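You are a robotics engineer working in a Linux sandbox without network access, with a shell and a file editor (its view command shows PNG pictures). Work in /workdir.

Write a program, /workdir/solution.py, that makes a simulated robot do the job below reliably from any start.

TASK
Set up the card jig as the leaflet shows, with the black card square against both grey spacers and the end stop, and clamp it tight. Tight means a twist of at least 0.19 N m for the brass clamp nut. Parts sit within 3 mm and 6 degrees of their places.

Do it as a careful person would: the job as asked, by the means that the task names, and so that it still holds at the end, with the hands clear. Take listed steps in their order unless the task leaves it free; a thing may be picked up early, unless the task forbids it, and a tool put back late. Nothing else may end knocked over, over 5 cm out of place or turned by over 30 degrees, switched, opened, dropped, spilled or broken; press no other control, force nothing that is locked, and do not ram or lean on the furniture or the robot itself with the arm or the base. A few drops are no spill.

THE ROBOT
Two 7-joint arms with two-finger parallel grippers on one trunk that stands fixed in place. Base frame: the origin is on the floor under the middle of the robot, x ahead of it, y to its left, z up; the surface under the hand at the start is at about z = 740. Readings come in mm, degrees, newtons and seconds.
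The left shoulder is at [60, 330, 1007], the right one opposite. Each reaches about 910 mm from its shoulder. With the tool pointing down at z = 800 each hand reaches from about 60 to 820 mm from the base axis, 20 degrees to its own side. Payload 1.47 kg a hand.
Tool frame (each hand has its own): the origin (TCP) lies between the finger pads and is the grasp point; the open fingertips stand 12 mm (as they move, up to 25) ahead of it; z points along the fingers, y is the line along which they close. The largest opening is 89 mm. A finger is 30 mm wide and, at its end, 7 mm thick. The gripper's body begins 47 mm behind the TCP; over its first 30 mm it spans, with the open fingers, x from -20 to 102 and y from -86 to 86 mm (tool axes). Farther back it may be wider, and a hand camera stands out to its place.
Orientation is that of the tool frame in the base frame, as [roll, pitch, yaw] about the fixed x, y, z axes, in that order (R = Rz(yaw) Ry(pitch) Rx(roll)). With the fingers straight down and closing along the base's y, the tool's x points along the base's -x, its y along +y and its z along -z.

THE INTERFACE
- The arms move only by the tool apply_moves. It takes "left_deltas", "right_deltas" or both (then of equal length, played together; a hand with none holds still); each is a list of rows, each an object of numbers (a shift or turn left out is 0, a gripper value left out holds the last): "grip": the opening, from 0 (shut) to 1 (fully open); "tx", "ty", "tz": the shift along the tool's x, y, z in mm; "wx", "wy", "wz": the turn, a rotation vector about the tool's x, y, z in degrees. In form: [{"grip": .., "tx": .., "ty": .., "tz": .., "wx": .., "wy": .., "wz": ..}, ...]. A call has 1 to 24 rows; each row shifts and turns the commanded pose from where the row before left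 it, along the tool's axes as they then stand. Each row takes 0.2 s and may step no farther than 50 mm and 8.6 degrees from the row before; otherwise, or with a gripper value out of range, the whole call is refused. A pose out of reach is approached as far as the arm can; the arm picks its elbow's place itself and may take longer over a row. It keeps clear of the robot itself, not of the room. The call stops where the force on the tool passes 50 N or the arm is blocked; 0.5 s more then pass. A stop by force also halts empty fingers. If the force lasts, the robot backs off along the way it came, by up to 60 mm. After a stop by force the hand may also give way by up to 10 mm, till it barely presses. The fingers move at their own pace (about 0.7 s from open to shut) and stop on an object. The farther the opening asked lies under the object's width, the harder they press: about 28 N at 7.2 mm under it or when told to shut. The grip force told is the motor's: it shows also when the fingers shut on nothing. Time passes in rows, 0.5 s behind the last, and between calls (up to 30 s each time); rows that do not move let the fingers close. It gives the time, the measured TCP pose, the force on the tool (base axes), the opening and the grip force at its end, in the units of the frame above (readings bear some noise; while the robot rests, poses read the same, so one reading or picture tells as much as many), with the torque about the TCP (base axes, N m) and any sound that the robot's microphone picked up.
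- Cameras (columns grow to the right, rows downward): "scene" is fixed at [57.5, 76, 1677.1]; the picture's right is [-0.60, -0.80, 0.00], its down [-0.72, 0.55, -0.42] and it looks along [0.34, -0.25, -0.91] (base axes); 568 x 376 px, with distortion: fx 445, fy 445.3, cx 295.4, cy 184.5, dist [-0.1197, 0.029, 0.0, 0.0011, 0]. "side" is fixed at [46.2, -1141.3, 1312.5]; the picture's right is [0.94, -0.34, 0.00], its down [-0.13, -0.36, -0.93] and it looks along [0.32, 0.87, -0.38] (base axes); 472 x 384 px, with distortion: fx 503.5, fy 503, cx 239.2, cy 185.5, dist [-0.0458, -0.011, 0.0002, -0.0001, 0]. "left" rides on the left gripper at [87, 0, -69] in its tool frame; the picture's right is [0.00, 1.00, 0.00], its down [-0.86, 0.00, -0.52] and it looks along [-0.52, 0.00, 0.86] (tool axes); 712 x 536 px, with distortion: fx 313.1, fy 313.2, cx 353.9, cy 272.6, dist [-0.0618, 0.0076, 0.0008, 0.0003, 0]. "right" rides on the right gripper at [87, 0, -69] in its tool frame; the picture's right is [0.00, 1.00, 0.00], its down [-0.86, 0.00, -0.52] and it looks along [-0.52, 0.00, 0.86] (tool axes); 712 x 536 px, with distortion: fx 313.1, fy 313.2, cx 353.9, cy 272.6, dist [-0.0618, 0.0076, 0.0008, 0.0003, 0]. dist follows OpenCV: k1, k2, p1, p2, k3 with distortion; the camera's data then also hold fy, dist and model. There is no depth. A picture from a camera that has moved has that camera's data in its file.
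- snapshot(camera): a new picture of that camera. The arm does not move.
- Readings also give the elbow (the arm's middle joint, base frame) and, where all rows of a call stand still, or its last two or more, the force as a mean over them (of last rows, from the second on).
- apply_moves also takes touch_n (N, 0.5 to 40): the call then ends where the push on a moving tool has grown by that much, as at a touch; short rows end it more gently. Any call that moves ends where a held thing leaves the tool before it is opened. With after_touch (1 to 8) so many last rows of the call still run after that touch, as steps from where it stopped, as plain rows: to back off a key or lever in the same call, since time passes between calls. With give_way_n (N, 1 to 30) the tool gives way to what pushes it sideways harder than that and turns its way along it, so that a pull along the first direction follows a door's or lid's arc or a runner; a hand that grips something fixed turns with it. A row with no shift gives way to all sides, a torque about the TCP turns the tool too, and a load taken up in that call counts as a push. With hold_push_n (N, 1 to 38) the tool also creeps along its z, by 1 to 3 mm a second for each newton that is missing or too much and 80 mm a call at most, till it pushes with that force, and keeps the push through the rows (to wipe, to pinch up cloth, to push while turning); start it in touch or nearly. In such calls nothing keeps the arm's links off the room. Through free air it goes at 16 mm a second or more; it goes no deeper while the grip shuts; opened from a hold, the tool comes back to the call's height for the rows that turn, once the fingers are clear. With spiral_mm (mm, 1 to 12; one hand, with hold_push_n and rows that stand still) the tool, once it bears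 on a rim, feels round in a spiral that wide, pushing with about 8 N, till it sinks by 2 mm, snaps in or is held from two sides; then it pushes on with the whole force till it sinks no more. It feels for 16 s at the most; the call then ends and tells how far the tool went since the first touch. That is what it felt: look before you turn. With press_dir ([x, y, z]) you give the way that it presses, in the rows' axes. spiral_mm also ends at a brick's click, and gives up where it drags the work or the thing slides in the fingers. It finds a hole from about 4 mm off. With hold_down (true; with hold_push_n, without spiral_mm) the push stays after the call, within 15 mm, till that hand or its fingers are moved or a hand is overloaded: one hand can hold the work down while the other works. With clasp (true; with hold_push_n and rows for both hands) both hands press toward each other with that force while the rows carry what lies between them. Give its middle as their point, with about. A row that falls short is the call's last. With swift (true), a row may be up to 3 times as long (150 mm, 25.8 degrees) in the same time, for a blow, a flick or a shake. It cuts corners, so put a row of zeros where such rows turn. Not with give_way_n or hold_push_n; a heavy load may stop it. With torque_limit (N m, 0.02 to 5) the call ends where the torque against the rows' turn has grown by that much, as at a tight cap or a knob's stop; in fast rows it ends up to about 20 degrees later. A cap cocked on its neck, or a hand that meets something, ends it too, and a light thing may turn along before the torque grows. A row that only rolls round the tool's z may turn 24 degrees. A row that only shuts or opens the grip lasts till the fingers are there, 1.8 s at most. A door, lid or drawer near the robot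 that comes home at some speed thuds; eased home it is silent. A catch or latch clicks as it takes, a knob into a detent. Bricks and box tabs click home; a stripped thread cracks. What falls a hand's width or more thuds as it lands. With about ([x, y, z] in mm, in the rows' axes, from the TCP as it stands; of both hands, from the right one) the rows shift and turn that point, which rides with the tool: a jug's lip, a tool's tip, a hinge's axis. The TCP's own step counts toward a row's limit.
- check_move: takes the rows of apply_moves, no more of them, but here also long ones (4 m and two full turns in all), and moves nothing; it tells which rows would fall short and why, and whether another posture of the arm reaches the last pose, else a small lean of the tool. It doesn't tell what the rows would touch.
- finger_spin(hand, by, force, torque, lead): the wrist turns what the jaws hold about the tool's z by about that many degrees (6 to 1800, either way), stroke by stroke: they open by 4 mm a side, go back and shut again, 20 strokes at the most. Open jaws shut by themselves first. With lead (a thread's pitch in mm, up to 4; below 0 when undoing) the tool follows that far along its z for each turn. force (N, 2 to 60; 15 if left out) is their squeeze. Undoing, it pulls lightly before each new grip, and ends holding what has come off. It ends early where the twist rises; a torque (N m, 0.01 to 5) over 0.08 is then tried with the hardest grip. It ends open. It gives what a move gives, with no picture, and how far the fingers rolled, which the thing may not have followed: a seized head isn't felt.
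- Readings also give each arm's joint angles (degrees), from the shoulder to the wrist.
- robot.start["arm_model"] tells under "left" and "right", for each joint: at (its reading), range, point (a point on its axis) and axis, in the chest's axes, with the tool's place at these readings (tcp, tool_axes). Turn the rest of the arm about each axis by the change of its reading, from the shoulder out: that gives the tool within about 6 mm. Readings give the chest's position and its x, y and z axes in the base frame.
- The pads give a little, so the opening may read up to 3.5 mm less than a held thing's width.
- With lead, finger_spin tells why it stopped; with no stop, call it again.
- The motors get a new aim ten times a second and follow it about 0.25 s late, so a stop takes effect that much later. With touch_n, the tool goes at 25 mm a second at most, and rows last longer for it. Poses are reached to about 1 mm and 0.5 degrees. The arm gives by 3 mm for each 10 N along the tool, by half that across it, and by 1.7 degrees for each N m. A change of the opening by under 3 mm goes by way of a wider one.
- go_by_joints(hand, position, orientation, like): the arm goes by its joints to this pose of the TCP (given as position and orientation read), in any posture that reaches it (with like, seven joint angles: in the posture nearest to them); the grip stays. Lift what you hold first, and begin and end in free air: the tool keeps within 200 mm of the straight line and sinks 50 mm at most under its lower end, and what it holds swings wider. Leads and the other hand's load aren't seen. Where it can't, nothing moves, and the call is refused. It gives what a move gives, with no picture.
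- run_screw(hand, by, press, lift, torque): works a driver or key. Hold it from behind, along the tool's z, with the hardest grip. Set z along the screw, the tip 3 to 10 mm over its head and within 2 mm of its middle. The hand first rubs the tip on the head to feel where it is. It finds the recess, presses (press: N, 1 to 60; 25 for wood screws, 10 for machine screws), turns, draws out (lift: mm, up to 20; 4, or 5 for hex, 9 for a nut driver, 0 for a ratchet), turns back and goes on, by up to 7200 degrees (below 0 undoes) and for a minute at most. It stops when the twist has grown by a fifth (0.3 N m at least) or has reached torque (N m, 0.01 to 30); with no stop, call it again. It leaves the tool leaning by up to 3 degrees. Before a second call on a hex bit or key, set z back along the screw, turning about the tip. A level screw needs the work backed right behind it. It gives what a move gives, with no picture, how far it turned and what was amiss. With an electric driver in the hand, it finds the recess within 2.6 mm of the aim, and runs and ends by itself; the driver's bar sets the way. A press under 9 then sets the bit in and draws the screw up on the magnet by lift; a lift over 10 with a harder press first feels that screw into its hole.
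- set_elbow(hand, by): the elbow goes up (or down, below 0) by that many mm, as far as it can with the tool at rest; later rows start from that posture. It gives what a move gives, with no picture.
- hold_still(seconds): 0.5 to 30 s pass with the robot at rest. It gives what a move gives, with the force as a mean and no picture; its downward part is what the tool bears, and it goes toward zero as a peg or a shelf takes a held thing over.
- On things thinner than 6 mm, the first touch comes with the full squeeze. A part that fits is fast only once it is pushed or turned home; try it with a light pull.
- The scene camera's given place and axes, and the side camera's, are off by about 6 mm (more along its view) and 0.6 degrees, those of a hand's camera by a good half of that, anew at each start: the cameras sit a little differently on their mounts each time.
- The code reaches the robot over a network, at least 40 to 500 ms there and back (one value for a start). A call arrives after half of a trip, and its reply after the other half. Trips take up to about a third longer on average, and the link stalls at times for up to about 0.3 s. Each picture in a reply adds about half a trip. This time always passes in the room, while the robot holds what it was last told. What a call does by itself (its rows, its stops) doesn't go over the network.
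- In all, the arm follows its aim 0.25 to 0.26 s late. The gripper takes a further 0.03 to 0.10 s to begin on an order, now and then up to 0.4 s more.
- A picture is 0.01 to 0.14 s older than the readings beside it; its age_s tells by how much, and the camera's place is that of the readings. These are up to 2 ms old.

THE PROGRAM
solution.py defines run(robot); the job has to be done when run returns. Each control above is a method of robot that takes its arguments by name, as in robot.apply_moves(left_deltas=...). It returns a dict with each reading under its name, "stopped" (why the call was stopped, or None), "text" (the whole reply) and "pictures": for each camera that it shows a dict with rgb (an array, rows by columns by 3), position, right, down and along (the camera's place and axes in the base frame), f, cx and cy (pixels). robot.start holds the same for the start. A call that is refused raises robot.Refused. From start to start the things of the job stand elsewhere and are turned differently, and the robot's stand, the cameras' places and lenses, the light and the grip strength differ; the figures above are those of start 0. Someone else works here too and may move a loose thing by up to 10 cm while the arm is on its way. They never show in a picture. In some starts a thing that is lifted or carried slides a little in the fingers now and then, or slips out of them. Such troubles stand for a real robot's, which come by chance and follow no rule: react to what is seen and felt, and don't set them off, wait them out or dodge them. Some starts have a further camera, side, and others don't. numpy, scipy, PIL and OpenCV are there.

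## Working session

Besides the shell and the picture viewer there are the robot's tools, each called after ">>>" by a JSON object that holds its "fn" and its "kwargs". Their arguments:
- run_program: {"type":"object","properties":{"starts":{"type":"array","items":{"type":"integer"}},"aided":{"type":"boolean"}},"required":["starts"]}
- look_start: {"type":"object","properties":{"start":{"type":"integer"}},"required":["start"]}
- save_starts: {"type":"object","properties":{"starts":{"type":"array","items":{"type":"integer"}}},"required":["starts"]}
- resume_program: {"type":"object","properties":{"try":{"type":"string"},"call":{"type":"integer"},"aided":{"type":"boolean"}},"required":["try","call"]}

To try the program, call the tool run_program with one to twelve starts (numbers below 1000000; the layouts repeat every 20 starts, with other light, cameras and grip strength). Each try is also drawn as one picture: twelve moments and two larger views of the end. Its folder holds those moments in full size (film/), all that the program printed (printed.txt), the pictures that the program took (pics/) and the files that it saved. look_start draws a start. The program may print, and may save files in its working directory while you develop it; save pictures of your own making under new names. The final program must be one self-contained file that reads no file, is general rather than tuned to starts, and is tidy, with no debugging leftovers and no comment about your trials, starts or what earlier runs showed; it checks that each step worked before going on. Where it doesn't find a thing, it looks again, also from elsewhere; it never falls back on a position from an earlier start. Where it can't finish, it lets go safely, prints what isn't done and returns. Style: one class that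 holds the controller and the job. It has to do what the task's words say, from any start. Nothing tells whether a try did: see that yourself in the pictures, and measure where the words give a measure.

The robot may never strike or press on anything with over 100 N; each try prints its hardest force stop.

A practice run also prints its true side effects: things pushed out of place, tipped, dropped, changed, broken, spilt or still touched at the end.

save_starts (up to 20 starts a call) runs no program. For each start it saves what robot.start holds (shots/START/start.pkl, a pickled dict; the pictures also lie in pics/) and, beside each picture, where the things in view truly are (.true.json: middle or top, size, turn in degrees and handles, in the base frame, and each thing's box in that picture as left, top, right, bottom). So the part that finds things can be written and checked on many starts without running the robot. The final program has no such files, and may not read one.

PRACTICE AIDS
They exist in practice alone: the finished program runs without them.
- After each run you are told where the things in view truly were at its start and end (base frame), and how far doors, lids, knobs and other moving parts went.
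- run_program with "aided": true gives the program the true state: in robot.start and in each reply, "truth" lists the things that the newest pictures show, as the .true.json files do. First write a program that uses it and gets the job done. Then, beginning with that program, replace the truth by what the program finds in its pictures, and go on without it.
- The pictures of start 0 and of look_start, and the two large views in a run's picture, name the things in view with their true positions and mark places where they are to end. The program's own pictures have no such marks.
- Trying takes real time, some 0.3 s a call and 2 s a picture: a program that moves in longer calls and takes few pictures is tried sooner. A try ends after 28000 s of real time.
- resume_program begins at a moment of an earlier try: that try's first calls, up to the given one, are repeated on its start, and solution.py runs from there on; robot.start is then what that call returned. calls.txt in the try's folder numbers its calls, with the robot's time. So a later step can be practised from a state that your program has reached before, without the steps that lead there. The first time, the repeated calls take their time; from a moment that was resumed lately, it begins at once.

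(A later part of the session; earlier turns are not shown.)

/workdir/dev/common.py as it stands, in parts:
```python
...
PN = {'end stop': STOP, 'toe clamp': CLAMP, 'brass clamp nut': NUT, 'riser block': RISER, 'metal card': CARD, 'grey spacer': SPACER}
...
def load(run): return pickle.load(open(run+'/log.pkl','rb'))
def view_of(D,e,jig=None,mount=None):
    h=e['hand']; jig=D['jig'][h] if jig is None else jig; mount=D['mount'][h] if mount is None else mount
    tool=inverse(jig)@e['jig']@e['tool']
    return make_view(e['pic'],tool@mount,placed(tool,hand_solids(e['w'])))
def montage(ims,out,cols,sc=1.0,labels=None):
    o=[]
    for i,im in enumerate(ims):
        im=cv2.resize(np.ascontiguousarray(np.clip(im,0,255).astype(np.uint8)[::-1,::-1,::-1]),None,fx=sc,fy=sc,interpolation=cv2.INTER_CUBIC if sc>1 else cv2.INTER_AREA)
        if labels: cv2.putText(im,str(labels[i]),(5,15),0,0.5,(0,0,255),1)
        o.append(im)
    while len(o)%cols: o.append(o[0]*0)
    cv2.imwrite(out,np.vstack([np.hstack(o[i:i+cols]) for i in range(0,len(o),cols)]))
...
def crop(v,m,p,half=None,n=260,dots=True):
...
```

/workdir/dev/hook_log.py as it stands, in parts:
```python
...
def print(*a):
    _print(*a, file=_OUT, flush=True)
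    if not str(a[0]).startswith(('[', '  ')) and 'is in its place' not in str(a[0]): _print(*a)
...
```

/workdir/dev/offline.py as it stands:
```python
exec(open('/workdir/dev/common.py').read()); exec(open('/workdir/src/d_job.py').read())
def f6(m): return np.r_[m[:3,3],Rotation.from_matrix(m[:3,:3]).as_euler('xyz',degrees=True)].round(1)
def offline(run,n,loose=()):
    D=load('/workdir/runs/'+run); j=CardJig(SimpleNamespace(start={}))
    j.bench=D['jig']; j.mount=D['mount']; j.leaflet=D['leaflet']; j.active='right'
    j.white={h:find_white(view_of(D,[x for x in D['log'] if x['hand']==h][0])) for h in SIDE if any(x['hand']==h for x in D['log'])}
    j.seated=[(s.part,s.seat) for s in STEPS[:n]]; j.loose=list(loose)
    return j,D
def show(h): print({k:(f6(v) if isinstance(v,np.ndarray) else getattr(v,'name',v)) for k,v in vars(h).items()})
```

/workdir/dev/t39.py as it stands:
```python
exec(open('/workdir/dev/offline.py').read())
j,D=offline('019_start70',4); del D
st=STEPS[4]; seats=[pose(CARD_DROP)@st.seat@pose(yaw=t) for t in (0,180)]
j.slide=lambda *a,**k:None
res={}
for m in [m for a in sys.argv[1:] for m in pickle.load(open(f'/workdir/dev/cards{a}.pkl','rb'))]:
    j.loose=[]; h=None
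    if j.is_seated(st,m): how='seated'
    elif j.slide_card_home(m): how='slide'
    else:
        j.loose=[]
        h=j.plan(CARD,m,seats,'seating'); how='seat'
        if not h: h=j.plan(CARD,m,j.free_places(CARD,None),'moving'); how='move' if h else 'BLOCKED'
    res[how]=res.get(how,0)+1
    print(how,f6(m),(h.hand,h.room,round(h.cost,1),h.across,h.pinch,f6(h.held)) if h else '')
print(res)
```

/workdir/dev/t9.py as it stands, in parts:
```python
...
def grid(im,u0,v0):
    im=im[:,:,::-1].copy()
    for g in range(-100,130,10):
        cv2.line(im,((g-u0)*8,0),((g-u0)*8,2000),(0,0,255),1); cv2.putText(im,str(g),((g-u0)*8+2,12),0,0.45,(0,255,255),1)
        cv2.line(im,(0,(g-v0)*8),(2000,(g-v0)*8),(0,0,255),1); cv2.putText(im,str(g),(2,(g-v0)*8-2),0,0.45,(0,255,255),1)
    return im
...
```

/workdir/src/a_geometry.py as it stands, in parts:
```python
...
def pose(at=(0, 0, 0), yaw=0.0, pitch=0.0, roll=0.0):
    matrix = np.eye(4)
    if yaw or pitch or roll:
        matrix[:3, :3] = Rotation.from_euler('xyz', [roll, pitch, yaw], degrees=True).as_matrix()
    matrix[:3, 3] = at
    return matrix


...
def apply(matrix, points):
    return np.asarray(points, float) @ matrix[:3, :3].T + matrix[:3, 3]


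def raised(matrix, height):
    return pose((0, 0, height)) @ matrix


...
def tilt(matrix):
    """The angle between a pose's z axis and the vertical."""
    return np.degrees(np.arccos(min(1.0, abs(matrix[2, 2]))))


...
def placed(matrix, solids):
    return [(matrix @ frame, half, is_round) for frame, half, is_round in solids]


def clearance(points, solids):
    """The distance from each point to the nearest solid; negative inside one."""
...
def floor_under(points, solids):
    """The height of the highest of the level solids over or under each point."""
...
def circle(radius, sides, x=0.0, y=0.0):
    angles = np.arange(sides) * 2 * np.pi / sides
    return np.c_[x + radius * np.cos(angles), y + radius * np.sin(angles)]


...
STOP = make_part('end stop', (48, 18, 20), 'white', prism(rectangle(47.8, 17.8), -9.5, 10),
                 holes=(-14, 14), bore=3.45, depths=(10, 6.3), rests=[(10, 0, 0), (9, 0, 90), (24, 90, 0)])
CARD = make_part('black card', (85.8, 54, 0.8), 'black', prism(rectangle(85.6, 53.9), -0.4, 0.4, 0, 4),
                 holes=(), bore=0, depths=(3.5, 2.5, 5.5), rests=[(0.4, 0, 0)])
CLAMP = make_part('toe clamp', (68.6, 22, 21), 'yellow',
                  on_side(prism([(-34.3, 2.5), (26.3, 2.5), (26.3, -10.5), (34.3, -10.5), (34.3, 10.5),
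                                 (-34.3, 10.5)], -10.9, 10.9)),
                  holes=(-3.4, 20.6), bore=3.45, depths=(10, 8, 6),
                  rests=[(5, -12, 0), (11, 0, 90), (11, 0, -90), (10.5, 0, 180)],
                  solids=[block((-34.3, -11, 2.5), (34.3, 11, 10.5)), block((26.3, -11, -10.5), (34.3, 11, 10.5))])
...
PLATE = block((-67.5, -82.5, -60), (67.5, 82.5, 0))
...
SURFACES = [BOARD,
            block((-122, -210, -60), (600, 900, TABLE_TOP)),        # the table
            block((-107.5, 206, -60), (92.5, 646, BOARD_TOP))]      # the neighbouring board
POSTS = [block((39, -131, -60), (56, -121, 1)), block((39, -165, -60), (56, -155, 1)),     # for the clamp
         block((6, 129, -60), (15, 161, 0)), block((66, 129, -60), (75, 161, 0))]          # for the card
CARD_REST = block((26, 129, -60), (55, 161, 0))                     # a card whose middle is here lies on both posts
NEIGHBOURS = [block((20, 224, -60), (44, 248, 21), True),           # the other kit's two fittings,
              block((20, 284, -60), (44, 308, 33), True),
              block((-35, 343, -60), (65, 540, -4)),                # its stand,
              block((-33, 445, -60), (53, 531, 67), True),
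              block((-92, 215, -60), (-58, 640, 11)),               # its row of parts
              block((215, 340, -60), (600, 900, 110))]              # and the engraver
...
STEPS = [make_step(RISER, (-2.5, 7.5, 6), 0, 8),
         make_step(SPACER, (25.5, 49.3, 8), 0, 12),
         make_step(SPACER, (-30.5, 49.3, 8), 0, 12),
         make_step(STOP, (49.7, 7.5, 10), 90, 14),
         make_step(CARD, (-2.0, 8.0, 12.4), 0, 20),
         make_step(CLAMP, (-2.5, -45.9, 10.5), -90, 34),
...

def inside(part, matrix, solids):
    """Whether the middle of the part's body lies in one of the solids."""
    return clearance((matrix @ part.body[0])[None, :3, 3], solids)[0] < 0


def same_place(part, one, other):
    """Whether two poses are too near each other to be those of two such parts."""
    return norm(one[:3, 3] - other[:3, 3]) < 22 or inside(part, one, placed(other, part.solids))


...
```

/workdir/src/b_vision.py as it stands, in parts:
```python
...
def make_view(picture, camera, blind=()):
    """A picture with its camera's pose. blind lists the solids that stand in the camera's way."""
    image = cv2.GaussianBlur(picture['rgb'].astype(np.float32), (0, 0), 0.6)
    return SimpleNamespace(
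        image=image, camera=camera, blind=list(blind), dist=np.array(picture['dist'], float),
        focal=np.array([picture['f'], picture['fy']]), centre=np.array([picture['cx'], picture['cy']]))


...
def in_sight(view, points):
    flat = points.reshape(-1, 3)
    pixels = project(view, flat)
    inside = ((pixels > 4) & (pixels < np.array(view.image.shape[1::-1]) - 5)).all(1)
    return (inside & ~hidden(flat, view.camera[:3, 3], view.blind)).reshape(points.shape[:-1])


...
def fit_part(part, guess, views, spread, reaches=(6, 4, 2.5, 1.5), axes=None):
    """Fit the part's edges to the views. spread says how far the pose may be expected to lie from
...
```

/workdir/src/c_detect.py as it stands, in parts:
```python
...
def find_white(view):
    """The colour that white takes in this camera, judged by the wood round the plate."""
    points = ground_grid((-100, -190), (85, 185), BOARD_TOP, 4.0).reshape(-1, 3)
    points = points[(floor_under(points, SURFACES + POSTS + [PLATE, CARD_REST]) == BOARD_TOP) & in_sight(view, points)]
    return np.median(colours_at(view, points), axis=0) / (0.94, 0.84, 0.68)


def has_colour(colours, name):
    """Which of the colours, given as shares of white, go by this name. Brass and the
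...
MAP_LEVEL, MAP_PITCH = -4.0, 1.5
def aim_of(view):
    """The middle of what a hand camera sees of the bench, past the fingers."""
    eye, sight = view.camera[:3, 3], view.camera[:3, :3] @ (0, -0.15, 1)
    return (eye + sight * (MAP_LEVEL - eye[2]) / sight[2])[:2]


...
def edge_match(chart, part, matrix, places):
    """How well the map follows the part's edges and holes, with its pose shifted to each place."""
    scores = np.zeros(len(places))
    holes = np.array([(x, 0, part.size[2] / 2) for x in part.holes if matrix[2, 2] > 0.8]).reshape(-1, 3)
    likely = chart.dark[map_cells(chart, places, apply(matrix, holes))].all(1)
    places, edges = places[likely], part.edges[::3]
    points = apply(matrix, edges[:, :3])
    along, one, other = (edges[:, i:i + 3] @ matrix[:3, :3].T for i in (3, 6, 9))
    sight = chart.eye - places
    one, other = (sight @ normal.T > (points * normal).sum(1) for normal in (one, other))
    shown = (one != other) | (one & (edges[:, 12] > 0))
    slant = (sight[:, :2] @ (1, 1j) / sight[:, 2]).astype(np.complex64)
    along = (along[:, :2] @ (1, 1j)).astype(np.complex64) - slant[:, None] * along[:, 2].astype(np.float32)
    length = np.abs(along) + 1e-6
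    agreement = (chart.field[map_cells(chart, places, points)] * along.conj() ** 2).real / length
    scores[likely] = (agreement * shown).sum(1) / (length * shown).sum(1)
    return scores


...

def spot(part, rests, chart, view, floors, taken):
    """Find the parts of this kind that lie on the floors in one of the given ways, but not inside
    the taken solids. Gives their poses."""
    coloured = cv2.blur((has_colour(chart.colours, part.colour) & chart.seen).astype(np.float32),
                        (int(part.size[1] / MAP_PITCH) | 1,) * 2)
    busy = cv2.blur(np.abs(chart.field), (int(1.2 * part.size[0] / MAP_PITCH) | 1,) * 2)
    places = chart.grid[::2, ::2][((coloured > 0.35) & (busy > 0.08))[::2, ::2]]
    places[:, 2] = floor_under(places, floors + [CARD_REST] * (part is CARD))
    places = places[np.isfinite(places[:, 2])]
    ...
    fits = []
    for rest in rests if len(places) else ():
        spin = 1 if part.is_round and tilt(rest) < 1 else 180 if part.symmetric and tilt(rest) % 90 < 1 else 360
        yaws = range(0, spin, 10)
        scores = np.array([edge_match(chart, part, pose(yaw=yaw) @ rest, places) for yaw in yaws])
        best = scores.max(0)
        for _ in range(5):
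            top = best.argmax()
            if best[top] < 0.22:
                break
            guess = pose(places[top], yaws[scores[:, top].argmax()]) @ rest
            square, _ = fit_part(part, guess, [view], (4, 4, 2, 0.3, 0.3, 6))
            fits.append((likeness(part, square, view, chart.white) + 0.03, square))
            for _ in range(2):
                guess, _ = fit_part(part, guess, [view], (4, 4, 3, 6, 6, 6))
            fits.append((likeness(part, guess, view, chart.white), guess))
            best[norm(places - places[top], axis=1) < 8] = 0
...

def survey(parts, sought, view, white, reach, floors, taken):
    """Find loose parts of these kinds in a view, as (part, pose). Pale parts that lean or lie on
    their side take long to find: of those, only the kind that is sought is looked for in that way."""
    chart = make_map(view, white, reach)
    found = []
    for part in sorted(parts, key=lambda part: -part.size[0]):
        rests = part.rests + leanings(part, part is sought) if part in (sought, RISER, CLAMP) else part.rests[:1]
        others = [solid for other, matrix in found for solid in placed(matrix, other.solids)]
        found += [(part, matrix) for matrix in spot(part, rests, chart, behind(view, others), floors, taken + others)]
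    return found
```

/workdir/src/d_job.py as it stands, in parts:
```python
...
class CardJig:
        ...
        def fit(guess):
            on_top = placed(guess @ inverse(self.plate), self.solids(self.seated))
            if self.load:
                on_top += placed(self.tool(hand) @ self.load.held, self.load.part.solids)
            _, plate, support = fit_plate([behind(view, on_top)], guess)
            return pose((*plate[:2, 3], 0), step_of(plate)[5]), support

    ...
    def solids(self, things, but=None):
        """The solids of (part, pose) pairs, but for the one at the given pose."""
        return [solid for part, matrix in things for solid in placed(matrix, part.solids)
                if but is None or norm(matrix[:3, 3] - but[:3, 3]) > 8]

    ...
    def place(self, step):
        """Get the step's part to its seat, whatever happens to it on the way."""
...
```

```bash
cd /workdir && export OMP_NUM_THREADS=1 OPENBLAS_NUM_THREADS=1; timeout 500 python -u dev/t39.py 0 1 > dev/o0 2>&1;  sed 's/  */ /g;s/np.float64//;s/array//' dev/o0 | sort | cut -c1-150
```

```text
BLOCKED [ 17.9 83.6 4.6 -28.9 4.3 20.8] 
BLOCKED [ 25.3 95.9 -3.2 -14.7 2.1 8.1] 
BLOCKED [ 29.8 91.3 -2.1 -15.7 2.9 10.1] 
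move [ -7.8 77.8 6.3 -35.2 3.3 3.9] ('right', 7, (34.9), np.float64(85.8), False, ([ -0. , 0. , 11.1, 180. , 0. , 90. ]))
move [ 0.6 70.8 9.9 -38.2 1.8 1. ] ('right', 7, (34.8), np.float64(85.8), False, ([ 8.6, 0. , 10.1, 180. , 0. , 90. ]))
move [ 10.6 66.5 13.6 -38.5 -4.1 -6.2] ('right', 7, (47.1), np.float64(85.8), False, ([-29.7, -0. , 14.3, 172. , 0. , -90. ]))
move [ 10.7 77.6 6. -36.8 2. 3.4] ('right', 7, (56.7), np.float64(85.8), False, ([ 28.8, 0. , 18.4, 164. , 0. , 90. ]))
move [ 12.2 81.1 4.1 -35.7 0. -6. ] ('right', 7, (38.9), np.float64(85.8), False, ([-17.1, 0. , 10.1, 180. , 0. , -90. ]))
move [ 13.5 84.9 3.8 -29.6 2.9 4.5] ('right', 7, (30.9), np.float64(85.8), False, ([ 0. , 0. , 10.1, 180. , 0. , 90. ]))
move [ 17.5 78.8 5.7 -34.8 -2.6 -10.4] ('right', 7, (34.7), np.float64(85.8), False, ([ 8.6, 0. , 10.1, 180. , 0. , 90. ]))
move [ 20.9 110.8 -4.9 14.5 0. 2.4] ('right', 7, (35.1), np.float64(85.8), False, ([ -0. , 0. , 11.1, 180. , 0. , 90. ]))
move [ 24.2 95.2 -3.5 -16.6 0.6 1.4] ('right', 7, (42.9), np.float64(85.8), False, ([ -8.2, 0. , 7.8, 164. , 0. , 90. ]))
move [ 30.6 120.9 -2.7 17.9 0.9 -3.6] ('right', 7, (42.8), np.float64(85.8), False, ([ -8.2, 0. , 7.8, -164. , 0. , -90. ]))
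move [ 32.6 120.5 -2.6 19.5 -0. -0.1] ('right', 7, (30.0), np.float64(85.8), False, ([ 0. , 0. , 10.1, 180. , 0. , 90. ]))
move [ 33.3 124.6 -1.8 21.3 0. 0.8] ('right', 7, (28.8), np.float64(85.8), False, ([ 0. , 0. , 10.1, 180. , 0. , 90. ]))
move [ 34.2 120.3 -2.5 16.7 -1.9 7.6] ('right', 7, (34.1), np.float64(85.8), False, ([ -0. , 0. , 11.1, 180. , 0. , 90. ]))
move [ 37. 123.8 -2. 19.3 0.9 -3.4] ('right', 7, (26.8), np.float64(85.8), False, ([ -8.6, 0. , 10.1, 180. , 0. , 90. ]))
move [ 37. 125.6 -1.2 18.3 -2.6 6. ] ('right', 7, (27.9), np.float64(85.8), False, ([ -8.6, 0. , 10.1, 180. , 0. , 90. ]))
move [ 40.3 162.4 -0.6 -20.6 -4.1 -10.3] ('right', 7, (28.8), np.float64(85.8), False, ([-12.9, 0. , 10.1, 180. , 0. , -90. ]))
seat [ -2.3 94.4 3.7 -13.2 -12.6 -20.7] ('right', 7, (49.8), np.float64(54.0), False, ([-44.1, -0. , 32.5, 180. , 16. , 0. ]))
seat [ 11.5 106.1 0.4 -0. 0. -6.9] ('right', 3.5, (34.8), np.float64(54.0), True, ([-15. , 0. , 21.9, 180. , 15. , 180. ]))
seat [ 13.7 47.7 18.3 -6.9 -1.6 -12.6] ('right', 7, (0.1), np.float64(54.0), False, ([ -0. , 0. , 18.8, 180. , 0. , 180. ]))
seat [ 15.3 101.2 0.4 0. 0. -18.4] ('right', 3.5, (34.9), np.float64(54.0), True, ([-15. , 0. , 21.9, 180. , 15. , 180. ]))
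seat [ 16.3 45.2 18.5 -6.1 -2.8 -20.7] ('right', 7, (0.1), np.float64(54.0), False, ([ -0. , 0. , 18.8, 180. , 0. , 180. ]))
seat [ 18.7 64.6 14.9 -36.4 2. 4.8] ('left', 7, (10.8), np.float64(54.0), False, ([ -0. , 0. , 18.8, 180. , 0. , 180. ]))
seat [ 19.3 119.5 0.4 0. 0. -17.9] ('right', 3.5, (31.0), np.float64(54.0), True, ([-15. , 0. , 21.9, 180. , 15. , 180. ]))
seat [ 22.7 108.1 0.4 0. 0. -9.3] ('right', 3.5, (34.8), np.float64(54.0), True, ([-15. , 0. , 21.9, 180. , 15. , 180. ]))
seat [ 22.7 49.5 17.9 -5.9 -2.9 -17.4] ('right', 7, (0.1), np.float64(54.0), False, ([ -0. , 0. , 18.8, 180. , 0. , 180. ]))
seat [ 26.1 74.9 8.6 -33.9 -7.1 -17.9] ('left', 7, (41.9), np.float64(54.0), False, ([ 45.5, 0. , 26.2, 180. , 8. , 180. ]))
seat [ 26.4 131. 0.4 -0. 0. 28.6] ('right', 3.5, (34.4), np.float64(54.0), True, ([ 22.7, 0. , 19.9, 180. , -15. , 180. ]))
seat [ 27.1 68.9 12.1 -38.3 -9.8 -13. ] ('left', 7, (50.3), np.float64(54.0), False, ([ 44.1, 0. , 32.5, 180. , 16. , 180. ]))
seat [ 28.2 102.5 0.4 -0. 0. -7.3] ('right', 3.5, (39.0), np.float64(54.0), True, ([-22.7, 0. , 19.9, 180. , 15. , 180. ]))
seat [ 28.5 149.4 0.4 0. 0. -0.3] ('right', 7, (0.0), np.float64(54.0), False, ([ -0. , 0. , 18.8, 180. , 0. , 180. ]))
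seat [ 30.1 107.6 0.4 -0. 0. 2. ] ('right', 3.5, (34.8), np.float64(54.0), True, ([-15. , 0. , 21.9, 180. , 15. , 180. ]))
seat [ 30.3 111. 0.4 0. 0. 9.4] ('right', 3.5, (34.8), np.float64(54.0), True, ([-15. , 0. , 21.9, 180. , 15. , 180. ]))
seat [ 30.6 103.9 0.4 -0. 0. 9.7] ('right', 3.5, (34.8), np.float64(54.0), True, ([ 15. , 0. , 21.9, 180. , -15. , 180. ]))
seat [ 36.5 141.5 0.4 0. 0. -11.9] ('right', 7, (0.0), np.float64(54.0), False, ([ -0. , 0. , 18.8, 180. , 0. , 180. ]))
seat [ 38.2 136. 0.4 -0. 0. -8. ] ('right', 7, (0.0), np.float64(54.0), False, ([ -0. , 0. , 18.8, 180. , 0. , 180. ]))
seat [ 38.8 104.2 0.4 0. 0. 19.2] ('right', 3.5, (34.9), np.float64(54.0), True, ([ 15. , 0. , 21.9, 180. , -15. , 180. ]))
seat [ 39.1 112.4 0.4 0. 0. -7.1] ('right', 3.5, (34.8), np.float64(54.0), True, ([-15. , 0. , 21.9, 180. , 15. , 180. ]))
seat [ 42.7 107.5 0.4 0. 0. 14.9] ('right', 3.5, (34.9), np.float64(54.0), True, ([ 15. , 0. , 21.9, 180. , -15. , 180. ]))
seat [ 44.3 142.8 0.4 -0. 0. -26.6] ('right', 7, (17.4), np.float64(54.0), False, ([ -4.1, 0. , 19.3, 180. , 8. , 180. ]))
seat [ 45.6 142.3 0.4 0. 0. -15.5] ('right', 7, (0.1), np.float64(54.0), False, ([ -0. , 0. , 18.8, 180. , 0. , 180. ]))
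seat [ 46.6 127.8 -0.1 12.8 7.5 -30. ] ('right', 3.5, (18.7), np.float64(54.0), False, ([ -0. , 0. , 19.8, 180. , -8. , 180. ]))
seat [ 46.9 136.8 0.4 -0. 0. -0. ] ('right', 7, (0.0), np.float64(54.0), False, ([ -0. , 0. , 18.8, 180. , 0. , 180. ]))
seat [ 52.2 143.4 0.4 0. 0. -16.9] ('right', 7, (0.1), np.float64(54.0), False, ([ -0. , 0. , 18.8, 180. , 0. , 180. ]))
seat [ 58.3 146.6 0.4 0. 0. -10.3] ('right', 7, (0.0), np.float64(54.0), False, ([ -0. , 0. , 18.8, 180. , 0. , 180. ]))
seat [ 6.5 63.7 15.8 -36.5 -15.4 -20. ] ('left', 7, (42.6), np.float64(54.0), False, ([-44.1, -0. , 32.5, 180. , 16. , 0. ]))
seat [ 7.1 41.9 18.7 -0.7 -2.7 7.6] ('right', 7, (2.4), np.float64(54.0), False, ([ -0. , 0. , 18.8, 180. , 0. , 180. ]))
seat [ 7.2 62.5 16.4 -0. 0. 20.4] ('right', 3.5, (34.1), np.float64(54.0), True, ([-22.7, 0. , 19.9, 180. , 15. , 180. ]))
seat [-6.6 45.3 16.4 0. -0. 28.3] ('right', 3.5, (30.9), np.float64(54.0), True, ([-15. , 0. , 21.9, 180. , 15. , 180. ]))
seat [10.4 58.1 16.4 0. 0. 1.5] ('right', 7, (8.1), np.float64(54.0), False, ([ -0. , 0. , 18.8, 180. , 0. , 180. ]))
seat [13.4 62.3 16.5 -6.9 -1.1 -9.4] ('right', 7, (2.8), np.float64(54.0), False, ([ -0. , 0. , 18.8, 180. , 0. , 180. ]))
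seat [14.4 45.6 18.5 -6.7 2.1 18.5] ('right', 7, (13.9), np.float64(54.0), False, ([ -8.3, 0. , 18.7, 180. , 8. , 180. ]))
seat [16.7 49.4 17.9 -7. 0. 1.4] ('right', 7, (0.0), np.float64(54.0), False, ([ -0. , 0. , 18.8, 180. , 0. , 180. ]))
seat [21.6 61.1 16.4 -0. 0. -4.2] ('right', 7, (8.1), np.float64(54.0), False, ([ -0. , 0. , 18.8, 180. , 0. , 180. ]))
slide [ -0.6 -10.6 16.1 0. -5.8 10.5] 
slide [ -1.4 4. 17. 5.5 -4.2 -10.6] 
slide [ -2.4 1.6 16.7 5.2 -3.9 -12.2] 
slide [ -6.8 -2.1 15.9 5.5 -2.9 -19.5] 
slide [ 0.1 -0.4 16.2 -3.5 -4.6 40.2] 
slide [ 0.2 25.7 18.4 0. -2.9 5.9] 
slide [ 11.6 25.7 18.7 -0. -3.1 -11.4] 
slide [ 3.2 -2.3 16.4 0. -5.8 -0. ] 
slide [ 3.5 -5. 16.4 -0. -5.8 2.2] 
slide [ 3.5 14.3 18.4 2.9 -3.5 -16.7] 
slide [ 3.9 -0.1 17.4 5.3 -4.3 -20.3] 
slide [ 4.2 9.1 16.7 0. -5.8 3.2] 
slide [ 4.3 15.7 16.7 -2.6 -5.2 26.3] 
slide [ 5.5 -3.9 16.8 0.5 -5.7 -3.9] 
slide [ 7.7 27.9 18.6 0.6 -3. -12. ] 
slide [ 8.1 24.9 18.6 -0. -3. 4.2] 
slide [-0.4 27.2 18.2 2.9 -6. 25.2] 
slide [-10.3 19.3 15. 4.6 -0.9 10.2] 
slide [-13.6 -5.3 12.4 0. 0. 8.8] 
slide [-23.2 -1.9 12.4 -0. -0. -5.9] 
slide [-5. 19.8 14.9 5.1 -0.3 2.6] 
slide [12.2 38. 18.8 -0. -3.3 4.8] 
slide [19.2 34.8 19.1 0. -3.6 3.3] 
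slide [25.8 34.3 18.2 0. -6.8 -9.2] 
{'seat': 37, 'slide': 24, 'BLOCKED': 3, 'move': 16}
```

```bash
cd /workdir && df -h . | tail -1 && cat > dev/mkbench.py <<'EOF'
exec(open('/workdir/dev/common.py').read())
import os; os.makedirs('/workdir/dev/bench',exist_ok=True)
rng=np.random.default_rng(0); n=0; cnt={}
for run in sorted(glob.glob('/workdir/runs/'+sys.argv[1])):
    try: D=load(run)
    except Exception as ex: print(run,ex); continue
    whites={}; seen={}
    for i,e in enumerate(D['log']):
        h=e['hand']
        if h not in whites: whites[h]=find_white(view_of(D,e))
        if e['by'][0]!='look_at' or e['by'][1] not in('inspect','locate') or not e['truth'] or e['load']: continue
        v=view_of(D,e); plate=e['plate']
        for name,part in PN.items():
            if part not in [s.part for s in STEPS[e['nseated']:]]: continue
            ts=[(apply(inverse(D['jig'][h]),t['centre']),t['tilt']) for t in e['truth'] if t['name']==name]
            seats=[(plate@s.seat)[:3,3] for s in STEPS[:e['nseated']] if s.part is part]
            ts=[t for t in ts if not any(norm(t[0]-s)<6 for s in seats) and not (part is CARD and t[0][1]>250)]
            vis=[t for t in ts if norm(t[0][:2]-aim_of(v))<0.9*v.camera[2,3]-35 and in_sight(v,t[0]+np.c_[circle(part.size[0]/2,8),np.zeros(8)]).all()]
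            if not vis: continue
            odd=any(t[1]>(21 if part is CLAMP else 5) or (t[0][2]>part.size[2]/2-6 and part is not CARD) for t in vis)
            key=(name,tuple(np.round(vis[0][0]/6)),vis[0][1]//10); seen[key]=seen.get(key,0)+1
            if (odd and seen[key]<=4) or (not odd and seen[key]<=3 and rng.random()<0.12):
                pickle.dump(dict(run=run.split('/')[-1],i=i,name=name,odd=odd,vis=vis,all=ts,pic=e['pic'],camera=v.camera,blind=v.blind,white=whites[h],plate=plate,nseated=e['nseated'],leaflet=D['leaflet']),
                    open(f"/workdir/dev/bench/{run.split('/')[-1]}_{i:03}_{name.split()[-1]}.pkl",'wb')); cnt[name,odd]=cnt.get((name,odd),0)+1
    del D
print(cnt)
EOF
timeout 570 python dev/mkbench.py '01[39]_*'; du -sh dev/bench
```

```text
/dev/vda        252G  5.9G   76G   8% /
{('metal card', False): 12, ('grey spacer', False): 14, ('toe clamp', False): 8, ('toe clamp', True): 18, ('brass clamp nut', False): 9, ('riser block', False): 2, ('riser block', True): 27, ('grey spacer', True): 23, ('end stop', False): 4, ('end stop', True): 40, ('metal card', True): 27, ('brass clamp nut', True): 26}
231M	dev/bench
```

```bash
cd /workdir && cat > dev/bench.py <<'EOF'
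# bench.py half|all [pattern]: detector on the saved cases
exec(open('/workdir/dev/common.py').read())
files=sorted(glob.glob('/workdir/dev/bench/'+(sys.argv[2] if len(sys.argv)>2 else '*')+'.pkl'))
if sys.argv[1]!='all': files=files[int(sys.argv[1])::2]
res={}; T=0
for f in files:
    c=pickle.load(open(f,'rb')); part=PN[c['name']]; v=make_view(c['pic'],c['camera'],c['blind'])
    seated=[s for st in STEPS[:c['nseated']] for s in placed(c['plate']@st.seat,st.part.solids)]
    t0=time.time()
    found=survey([part],part,v,c['white'],0.9*v.camera[2,3],SURFACES+placed(c['plate'],[PLATE])+seated[:1],POSTS+NEIGHBOURS+c['leaflet']+seated)
    T+=time.time()-t0
    hit=[any(norm(m[:2,3]-t[0][:2])<7 and abs(tilt(m)-t[1])<17 for p,m in found) for t in c['vis']]
    false=[m for p,m in found if not any(norm(m[:2,3]-t[0][:2])<7 and abs(tilt(m)-t[1])<17 for t in c['all'])]
    r=res.setdefault((c['name'],c['odd']),[0,0,0]); r[0]+=sum(hit); r[1]+=len(hit); r[2]+=len(false)
    if not all(hit) or false: print(f.split('/')[-1][:-4],'MISS' if not all(hit) else '',[(t[0].round(),t[1]) for t,h in zip(c['vis'],hit) if not h],'FALSE' if false else '',[(m[:3,3].round(),round(np.degrees(np.arccos(np.clip(m[2,2],-1,1))))) for m in false],flush=True)
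print(res,round(T/len(files),1),'s')
EOF
cat > dev/b2.sh <<'EOF'
#!/bin/sh
cd /workdir; export OMP_NUM_THREADS=1 OPENBLAS_NUM_THREADS=1
python dev/bench.py 0 "${1:-*}" > dev/o0 2>&1 & python dev/bench.py 1 "${1:-*}" > dev/o1 2>&1; wait
cat dev/o0 dev/o1 | sed 's/array//g;s/  */ /g;s/np.float64//g' | sort | cut -c1-${2:-420}
EOF
chmod +x dev/b2.sh; python - <<'EOF'
s=open('/workdir/src/c_detect.py').read()
def rep(a,b,n=1):
    global s
    assert s.count(a)==n,(s.count(a),a); s=s.replace(a,b)
rep('''    """How well the map follows the part's edges and holes, with its pose shifted to each place."""''',
'''    """How well the map follows the part's edges and holes, with its pose shifted to each place.
    The worst of its four sides counts as much as all of them together."""''')
rep('''    scores[likely] = (agreement * shown).sum(1) / (length * shown).sum(1)
''','''    level = (edges[:, :3] / part.size)[:, np.argsort(np.abs(matrix[2, :3]))[:2]]
    sides = np.eye(4, dtype=np.float32)[2 * np.abs(level).argmax(1) + (level.sum(1) > 0)]
    matched, lengths = (agreement * shown) @ sides, (length * shown) @ sides + 1e-3
    scores[likely] = (matched.sum(1) / lengths.sum(1) + (matched / lengths).min(1)) / 2
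''')
rep("if best[top] < 0.22:","if best[top] < 0.14:")
open('/workdir/src/c_detect.py','w').write(s)
EOF
timeout 575 dev/b2.sh
```

```text
(no output)
```

```bash
cd /workdir && sleep 30; pgrep -fa bench.py; cat dev/o0 dev/o1 | sed 's/array//g;s/  */ /g;s/np.float64//g' | sort | cut -c1-300
```

```text
013_start50_011_card [] FALSE [(([ 63., 161., -5.]), 4)]
013_start50_025_clamp MISS [(([ 69., -151., -6.]), 52)] []
013_start50_026_clamp MISS [(([ 69., -151., -6.]), 52)] []
013_start50_038_clamp MISS [(([ 69., -151., -6.]), 52)] []
013_start59_035_card MISS [(([-8., -6., 13.]), 0)] []
019_start60_025_spacer MISS [(([131., 166., -12.]), 180)] FALSE [(([130., 166., -11.]), 0)]
019_start60_026_spacer MISS [(([131., 166., -12.]), 180)] FALSE [(([131., 166., -11.]), 0)]
019_start60_027_spacer MISS [(([131., 166., -12.]), 180)] FALSE [(([130., 166., -10.]), 1)]
019_start60_028_spacer MISS [(([131., 166., -12.]), 180)] FALSE [(([131., 166., -14.]), 0)]
019_start61_046_spacer MISS [(([35., 62., 13.]), 29)] []
019_start63_027_spacer MISS [(([124., 166., -5.]), 90)] []
019_start65_041_stop MISS [(([ 29., -114., -3.]), 90)] FALSE [(([ 32., -116., -2.]), 68)]
019_start67_013_block MISS [(([-5., 7., 6.]), 0)] []
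019_start67_014_block MISS [(([-5., 7., 6.]), 0)] []
019_start67_015_block MISS [(([-5., 7., 6.]), 0)] []
019_start67_016_block MISS [(([-5., 7., 6.]), 0)] []
019_start68_022_spacer MISS [(([145., 121., -12.]), 180)] FALSE [(([146., 121., -12.]), 0)]
019_start68_023_spacer MISS [(([145., 121., -12.]), 180)] FALSE [(([146., 120., -13.]), 0)]
019_start68_024_spacer MISS [(([145., 121., -12.]), 180)] FALSE [(([146., 121., -14.]), 1)]
019_start68_025_spacer MISS [(([145., 121., -12.]), 180)] FALSE [(([145., 120., -12.]), 3)]
019_start70_035_clamp MISS [(([ 68., -152., -5.]), 52)] []
019_start70_036_clamp MISS [(([ 68., -152., -5.]), 52)] []
019_start70_038_stop MISS [(([ 7., -90., 13.]), 47)] []
019_start70_039_stop MISS [(([ 7., -90., 13.]), 47)] []
019_start70_040_stop MISS [(([ 7., -90., 13.]), 47)] []
019_start70_041_stop MISS [(([ 7., -90., 13.]), 47)] []
019_start70_075_nut MISS [(([-54., 12., 11.]), 64)] []
019_start70_080_nut MISS [(([-62., 12., 11.]), 90)] []
```

```bash
cd /workdir && sed -i 's/abs(tilt(m)-t\[1\])<17/abs(tilt(m)-min(t[1],180-t[1]))<17/g' dev/bench.py && cat > dev/bv.py <<'EOF'
# bv.py case... : show why the detector does what it does on a bench case
exec(open('/workdir/dev/common.py').read())
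ims=[];labs=[]
for a in sys.argv[1:]:
    f=glob.glob(f'/workdir/dev/bench/*{a}*.pkl')[0]
    c=pickle.load(open(f,'rb')); part=PN[c['name']]; v=make_view(c['pic'],c['camera'],c['blind']); t=c['vis'][-1]
    seated=[s for st in STEPS[:c['nseated']] for s in placed(c['plate']@st.seat,st.part.solids)]
    tried=[]; _l=likeness
    def likeness(p,m,vv,w):
        r=_l(p,m,vv,w); tried.append((r,m)); return r
    survey([part],part,v,c['white'],0.9*v.camera[2,3],SURFACES+placed(c['plate'],[PLATE])+seated[:1],POSTS+NEIGHBOURS+c['leaflet']+seated)
    likeness=_l
    near=sorted([x for x in tried if norm(x[1][:2,3]-t[0][:2])<14],key=lambda x:-x[0])
    print(a,t,len(tried),len(near),[(round(float(r),2),m[:3,3].round(),round(np.degrees(np.arccos(np.clip(m[2,2],-1,1))))) for r,m in near[:3]])
    ims.append(crop(v,near[0][1] if near else pose(t[0]),part,n=300,dots=bool(near))); labs.append(a)
montage(ims,'/workdir/dev/o.png',4,1.0,labs)
EOF
export OMP_NUM_THREADS=1; (python dev/bench.py all '019_start7[0789]_0[89]*' > dev/o2 2>&1;  python dev/bench.py all '019_start7[789]_[01][0-7]*' >> dev/o2 2>&1 ) & python dev/bv.py 50_025_clamp 50_038_clamp 70_035_clamp 70_038_stop 70_040_stop 70_075_nut 70_080_nut 63_027_spacer 65_041_stop 59_035_card 50_011_card 61_046_spacer | sed 's/array//g;s/  */ /g'
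```

```text
50_025_clamp (([ 69.05, -151.36, -5.52]), 52) 84 64 [(0.62, ([ 65., -152., -2.]), 54), (0.57, ([ 67., -152., -2.]), 53), (0.5, ([ 63., -151., -1.]), 54)]
50_038_clamp (([ 69.05, -151.36, -5.52]), 52) 76 62 [(0.61, ([ 69., -152., -4.]), 54), (0.51, ([ 71., -146., -8.]), 16), (0.49, ([ 71., -145., -8.]), 12)]
70_035_clamp (([ 68.04, -151.68, -4.57]), 52) 78 54 [(0.58, ([ 69., -152., -5.]), 51), (0.54, ([ 62., -151., -1.]), 53), (0.49, ([ 61., -151., -5.]), 51)]
70_038_stop (([ 7.14, -89.58, 13.43]), 47) 42 4 [(0.32, ([ 13., -90., 15.]), 91), (0.22, ([ 11., -91., 13.]), 90), (0.2, ([ 9., -98., 10.]), 93)]
70_040_stop (([ 7.14, -89.58, 13.43]), 47) 44 10 [(0.42, ([ 7., -89., -3.]), 84), (0.36, ([ 8., -87., 13.]), 83), (0.33, ([ 9., -86., -0.]), 68)]
70_075_nut (([-53.7 , 11.51, 11.43]), 64) 52 8 [(0.49, ([-53., 12., 12.]), 38), (0.44, ([-56., 12., 10.]), 18), (0.41, ([-57., 13., 9.]), 172)]
70_080_nut (([-61.7 , 11.53, 11.43]), 90) 48 4 [(0.5, ([-60., 12., 9.]), 41), (0.5, ([-60., 12., 10.]), 45), (0.3, ([-62., 11., 7.]), 170)]
63_027_spacer (([123.5 , 165.61, -5.33]), 90) 42 7 [(0.22, ([129., 177., -12.]), 0), (0.2, ([124., 168., -4.]), 45), (0.19, ([126., 179., -6.]), 43)]
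65_041_stop (([ 29.28, -114.43, -2.57]), 90) 56 6 [(1.0, ([ 30., -115., -3.]), 94), (0.98, ([ 32., -116., -2.]), 68), (0.98, ([ 32., -116., -2.]), 65)]
59_035_card (([-7.52, -5.54, 12.6 ]), 0) 60 24 [(0.97, ([-7., -6., 11.]), 1), (0.97, ([-7., -6., 11.]), 2), (0.96, ([-7., -6., 11.]), 0)]
50_011_card (([ 40.32, 145.48, -0.27]), 0) 60 4 [(0.98, ([ 41., 145., 0.]), 0), (0.98, ([ 41., 145., 0.]), 0), (0.41, ([ 49., 145., 1.]), 11)]
61_046_spacer (([34.69, 61.94, 13.22]), 29) 42 14 [(0.67, ([34., 61., 15.]), 28), (0.67, ([36., 62., 13.]), 28), (0.64, ([34., 61., 15.]), 28)]
```

View /workdir/dev/o.png

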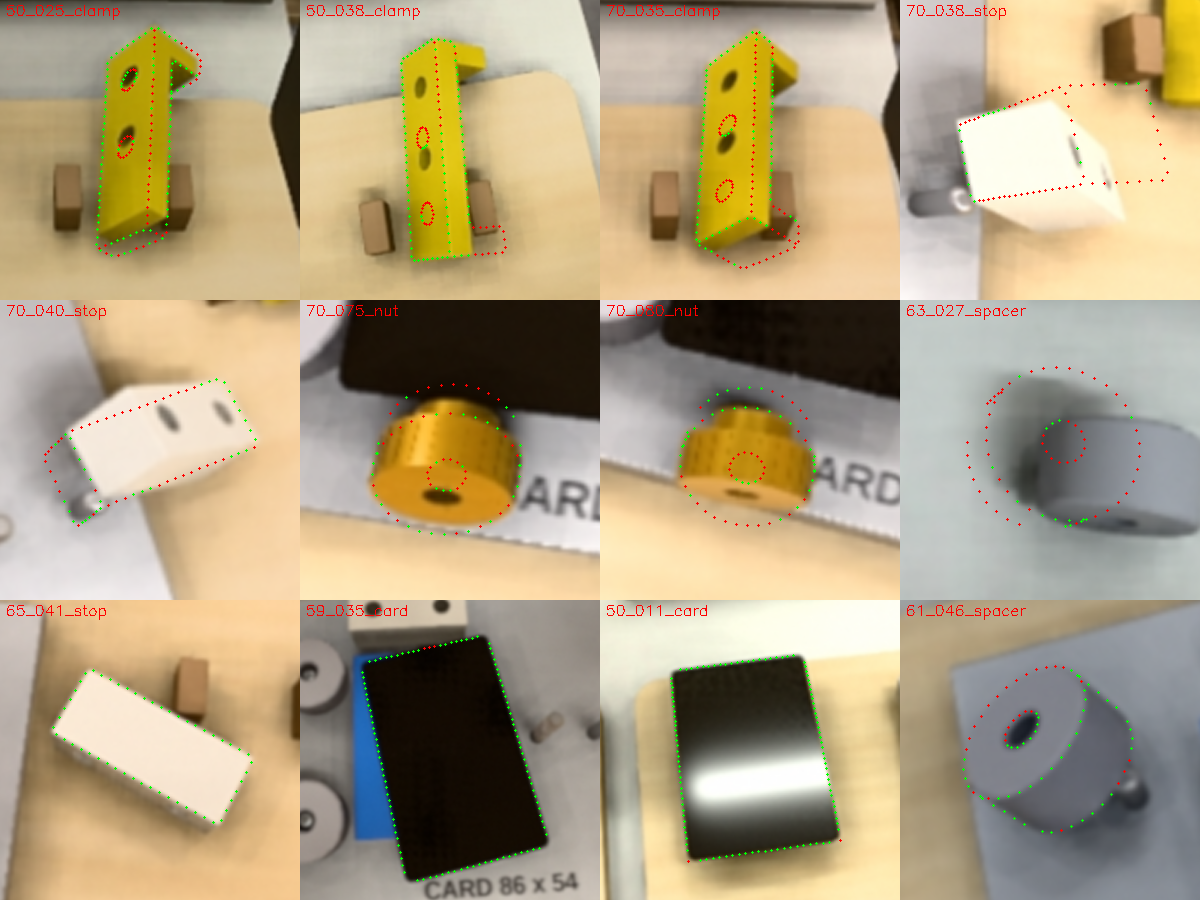

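```bash
cd /workdir && cat dev/o2 | sed 's/array//g;s/  */ /g;s/np.float64//g' | cut -c1-300; python - <<'EOF'
s=open('/workdir/src/c_detect.py').read()
def rep(a,b,n=1):
    global s
    assert s.count(a)==n,(s.count(a),a); s=s.replace(a,b)
old=s[s.index('def spot(part'):s.index('def survey(')]
rep(old,'''def guesses(part, rest, chart, cells, floors, taken):
    """The likeliest poses of a part that lies in the given way and shows at one of the map's cells."""
    places = []
    for level in {frame[2, 3] + half[2] for frame, half, _ in floors}:
        middles = cells + (chart.eye - cells) * (level + rest[2, 3] - MAP_LEVEL) / (chart.eye[2] - MAP_LEVEL)
        middles = middles[floor_under(middles, floors) == level]
        places.append(middles[clearance(middles, taken) > 0] - rest[:3, 3])
    places = np.vstack(places)
    spin = 1 if part.is_round and tilt(rest) < 1 else 180 if part.symmetric and tilt(rest) % 90 < 1 else 360
    yaws = range(0, spin, 10)
    scores = np.array([edge_match(chart, part, pose(yaw=yaw) @ rest, places) for yaw in yaws])
    best = scores.max(0)
    for rank in range(5):
        if best.max(initial=0) < 0.14:
            break
        top = best.argmax()
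        for flip in range(0, spin if rank < 2 else 1, 180):
            yield pose(places[top], yaws[scores[:, top].argmax()] + flip) @ rest
        best[norm(places - places[top], axis=1) < 8] = 0


def spot(part, rests, chart, view, floors, taken):
    """Find the parts of this kind that lie on the floors in one of the given ways, but not inside
    the taken solids. Gives their poses."""
    coloured = cv2.blur((has_colour(chart.colours, part.colour) & chart.seen).astype(np.float32),
                        (int(part.size[1] / MAP_PITCH) | 1,) * 2)
    busy = cv2.blur(np.abs(chart.field), (int(1.2 * part.size[0] / MAP_PITCH) | 1,) * 2)
    cells = chart.grid[::2, ::2][((coloured > 0.35) & (busy > 0.08))[::2, ::2]]
    fits = []
    for i, rest in enumerate(rests):
        for guess in guesses(part, rest, chart, cells, floors + [CARD_REST] * (part is CARD), taken):
            if i < len(part.rests):
                square, _ = fit_part(part, guess, [view], (4, 4, 2, 0.3, 0.3, 6))
                fits.append((likeness(part, square, view, chart.white) + 0.03, square))
            for rounds in range(3):
                guess, support = fit_part(part, guess, [view], (4, 4, 3, 6, 6, 6))
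                if not 0.3 + 0.1 * rounds < support < 0.9:
                    break
            fits.append((likeness(part, guess, view, chart.white), guess))
    found = []
    for mark, matrix in sorted(fits, key=lambda fit: -fit[0]):
        if mark > 0.7 and not inside(part, matrix, taken, 3) and not any(
                same_place(part, matrix, other) for other in found):
            found.append(matrix)
    return found


@cache
def leanings(part, steep):
    """Ways in which the part may lean on something, with its lowest point on the floor."""
    rolls = (22, 45, 68) if part is CLAMP or steep else (22,) if part.is_round else (15,)
    rolls += tuple(-roll for roll in rolls if part is CLAMP)
    turns = [pose(roll=roll) for roll in rolls]
    if not part.is_round:
        turns += [pose(pitch=pitch) @ part.rests[0] for pitch in ((15, 32, 50) if steep else (15,))]
    if steep and part in (STOP, CLAMP):
        turns += [pose(pitch=pitch) @ part.rests[1] for pitch in (22, 45)]
    return [raised(turn, -apply(turn, part.edges[:, :3])[:, 2].min()) for turn in turns]


''')
open('/workdir/src/c_detect.py','w').write(s)
s=open('/workdir/src/a_geometry.py').read()
rep('''def inside(part, matrix, solids):
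    """Whether the middle of the part's body lies in one of the solids."""
    return clearance((matrix @ part.body[0])[None, :3, 3], solids)[0] < 0''','''def inside(part, matrix, solids, depth=0):
    """Whether the middle of the part's body lies in one of the solids, by more than this depth."""
    return clearance((matrix @ part.body[0])[None, :3, 3], solids)[0] < -depth''')
open('/workdir/src/a_geometry.py','w').write(s)
EOF
export OMP_NUM_THREADS=1; python dev/bv.py 50_025_clamp 50_038_clamp 70_035_clamp 70_038_stop 70_040_stop 70_075_nut 70_080_nut 70_089_nut 77_114_nut 59_035_card 78_069_nut 61_046_spacer | sed 's/array//g;s/  */ /g'
```

```text
019_start70_080_nut MISS [(([-62., 12., 11.]), 90)] []
019_start70_085_nut MISS [(([-61., 10., 11.]), 90)] []
019_start70_088_nut MISS [(([-42., 125., -0.]), 90)] []
019_start70_089_nut MISS [(([-42., 125., -0.]), 90)] []
019_start70_090_nut MISS [(([-42., 125., -0.]), 90)] []
019_start70_091_nut MISS [(([-42., 125., -0.]), 90)] []
019_start77_088_clamp MISS [(([-52., 140., -1.]), 90)] []
{('brass clamp nut', True): [3, 9, 0], ('toe clamp', True): [5, 6, 0]} 7.5 s
019_start77_114_nut MISS [(([ 20., -137., -1.]), 90)] []
019_start77_115_nut MISS [(([ 20., -137., -1.]), 90)] []
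019_start77_116_nut MISS [(([ 20., -137., -1.]), 90)] []
019_start77_117_nut MISS [(([ 20., -137., -1.]), 90)] []
019_start78_068_nut MISS [(([ 59., -146., -1.]), 61)] []
019_start78_069_nut MISS [(([ 71., -145., -1.]), 90)] []
019_start78_070_nut MISS [(([ 71., -145., -1.]), 90)] []
019_start78_071_nut MISS [(([ 71., -145., -1.]), 90)] []
019_start78_073_nut MISS [(([ 71., -145., -1.]), 90)] []
{('riser block', False): [1, 1, 0], ('riser block', True): [8, 8, 0], ('brass clamp nut', False): [1, 1, 0], ('grey spacer', True): [4, 4, 0], ('end stop', True): [10, 10, 0], ('metal card', False): [1, 1, 0], ('toe clamp', False): [2, 2, 0], ('toe clamp', True): [2, 2, 0], ('brass clamp nut', True)
50_025_clamp (([ 69.05, -151.36, -5.52]), 52) 106 71 [(0.88, ([ 70., -152., -6.]), 52), (0.58, ([ 69., -152., -5.]), 52), (0.55, ([ 66., -152., -3.]), 53)]
50_038_clamp (([ 69.05, -151.36, -5.52]), 52) 92 72 [(0.91, ([ 69., -152., -4.]), 54), (0.61, ([ 69., -152., -4.]), 54), (0.51, ([ 71., -145., -8.]), 16)]
70_035_clamp (([ 68.04, -151.68, -4.57]), 52) 101 67 [(0.6, ([ 64., -152., -3.]), 52), (0.49, ([ 62., -151., 3.]), 35), (0.48, ([ 76., -148., -2.]), 180)]
70_038_stop (([ 7.14, -89.58, 13.43]), 47) 63 5 [(0.28, ([ 4., -87., 21.]), 47), (0.21, ([ 8., -94., 14.]), 91), (0.21, ([ 8., -94., 12.]), 90)]
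70_040_stop (([ 7.14, -89.58, 13.43]), 47) 67 24 [(0.56, ([ 7., -89., 14.]), 47), (0.44, ([ 7., -89., -2.]), 83), (0.43, ([ 6., -89., -2.]), 97)]
70_075_nut (([-53.7 , 11.51, 11.43]), 64) 47 4 [(0.45, ([-56., 13., 10.]), 18), (0.41, ([-53., 12., 12.]), 37), (0.4, ([-57., 13., 9.]), 173)]
70_080_nut (([-61.7 , 11.53, 11.43]), 90) 43 4 [(0.49, ([-60., 12., 10.]), 41), (0.38, ([-60., 13., 9.]), 55), (0.3, ([-62., 11., 7.]), 170)]
70_089_nut (([-41.68, 124.64, -0.26]), 90) 37 9 [(0.34, ([-38., 124., -5.]), 180), (0.29, ([-38., 122., -1.]), 44), (0.29, ([-37., 122., -8.]), 171)]
77_114_nut (([ 20.26, -136.57, -1.32]), 90) 53 9 [(0.38, ([ 20., -138., -1.]), 43), (0.34, ([ 19., -134., -1.]), 18), (0.32, ([ 28., -134., -5.]), 0)]
59_035_card (([-7.52, -5.54, 12.6 ]), 0) 52 20 [(0.97, ([-7., -6., 11.]), 1), (0.97, ([-7., -6., 11.]), 2), (0.96, ([-7., -6., 11.]), 0)]
78_069_nut (([ 71.22, -144.68, -1.1 ]), 90) 47 13 [(0.52, ([ 74., -144., -5.]), 169), (0.5, ([ 72., -146., -3.]), 40), (0.43, ([ 75., -139., -3.]), 41)]
61_046_spacer (([34.69, 61.94, 13.22]), 29) 38 10 [(0.66, ([34., 62., 15.]), 28), (0.66, ([34., 61., 15.]), 28), (0.34, ([44., 69., 11.]), 84)]
```

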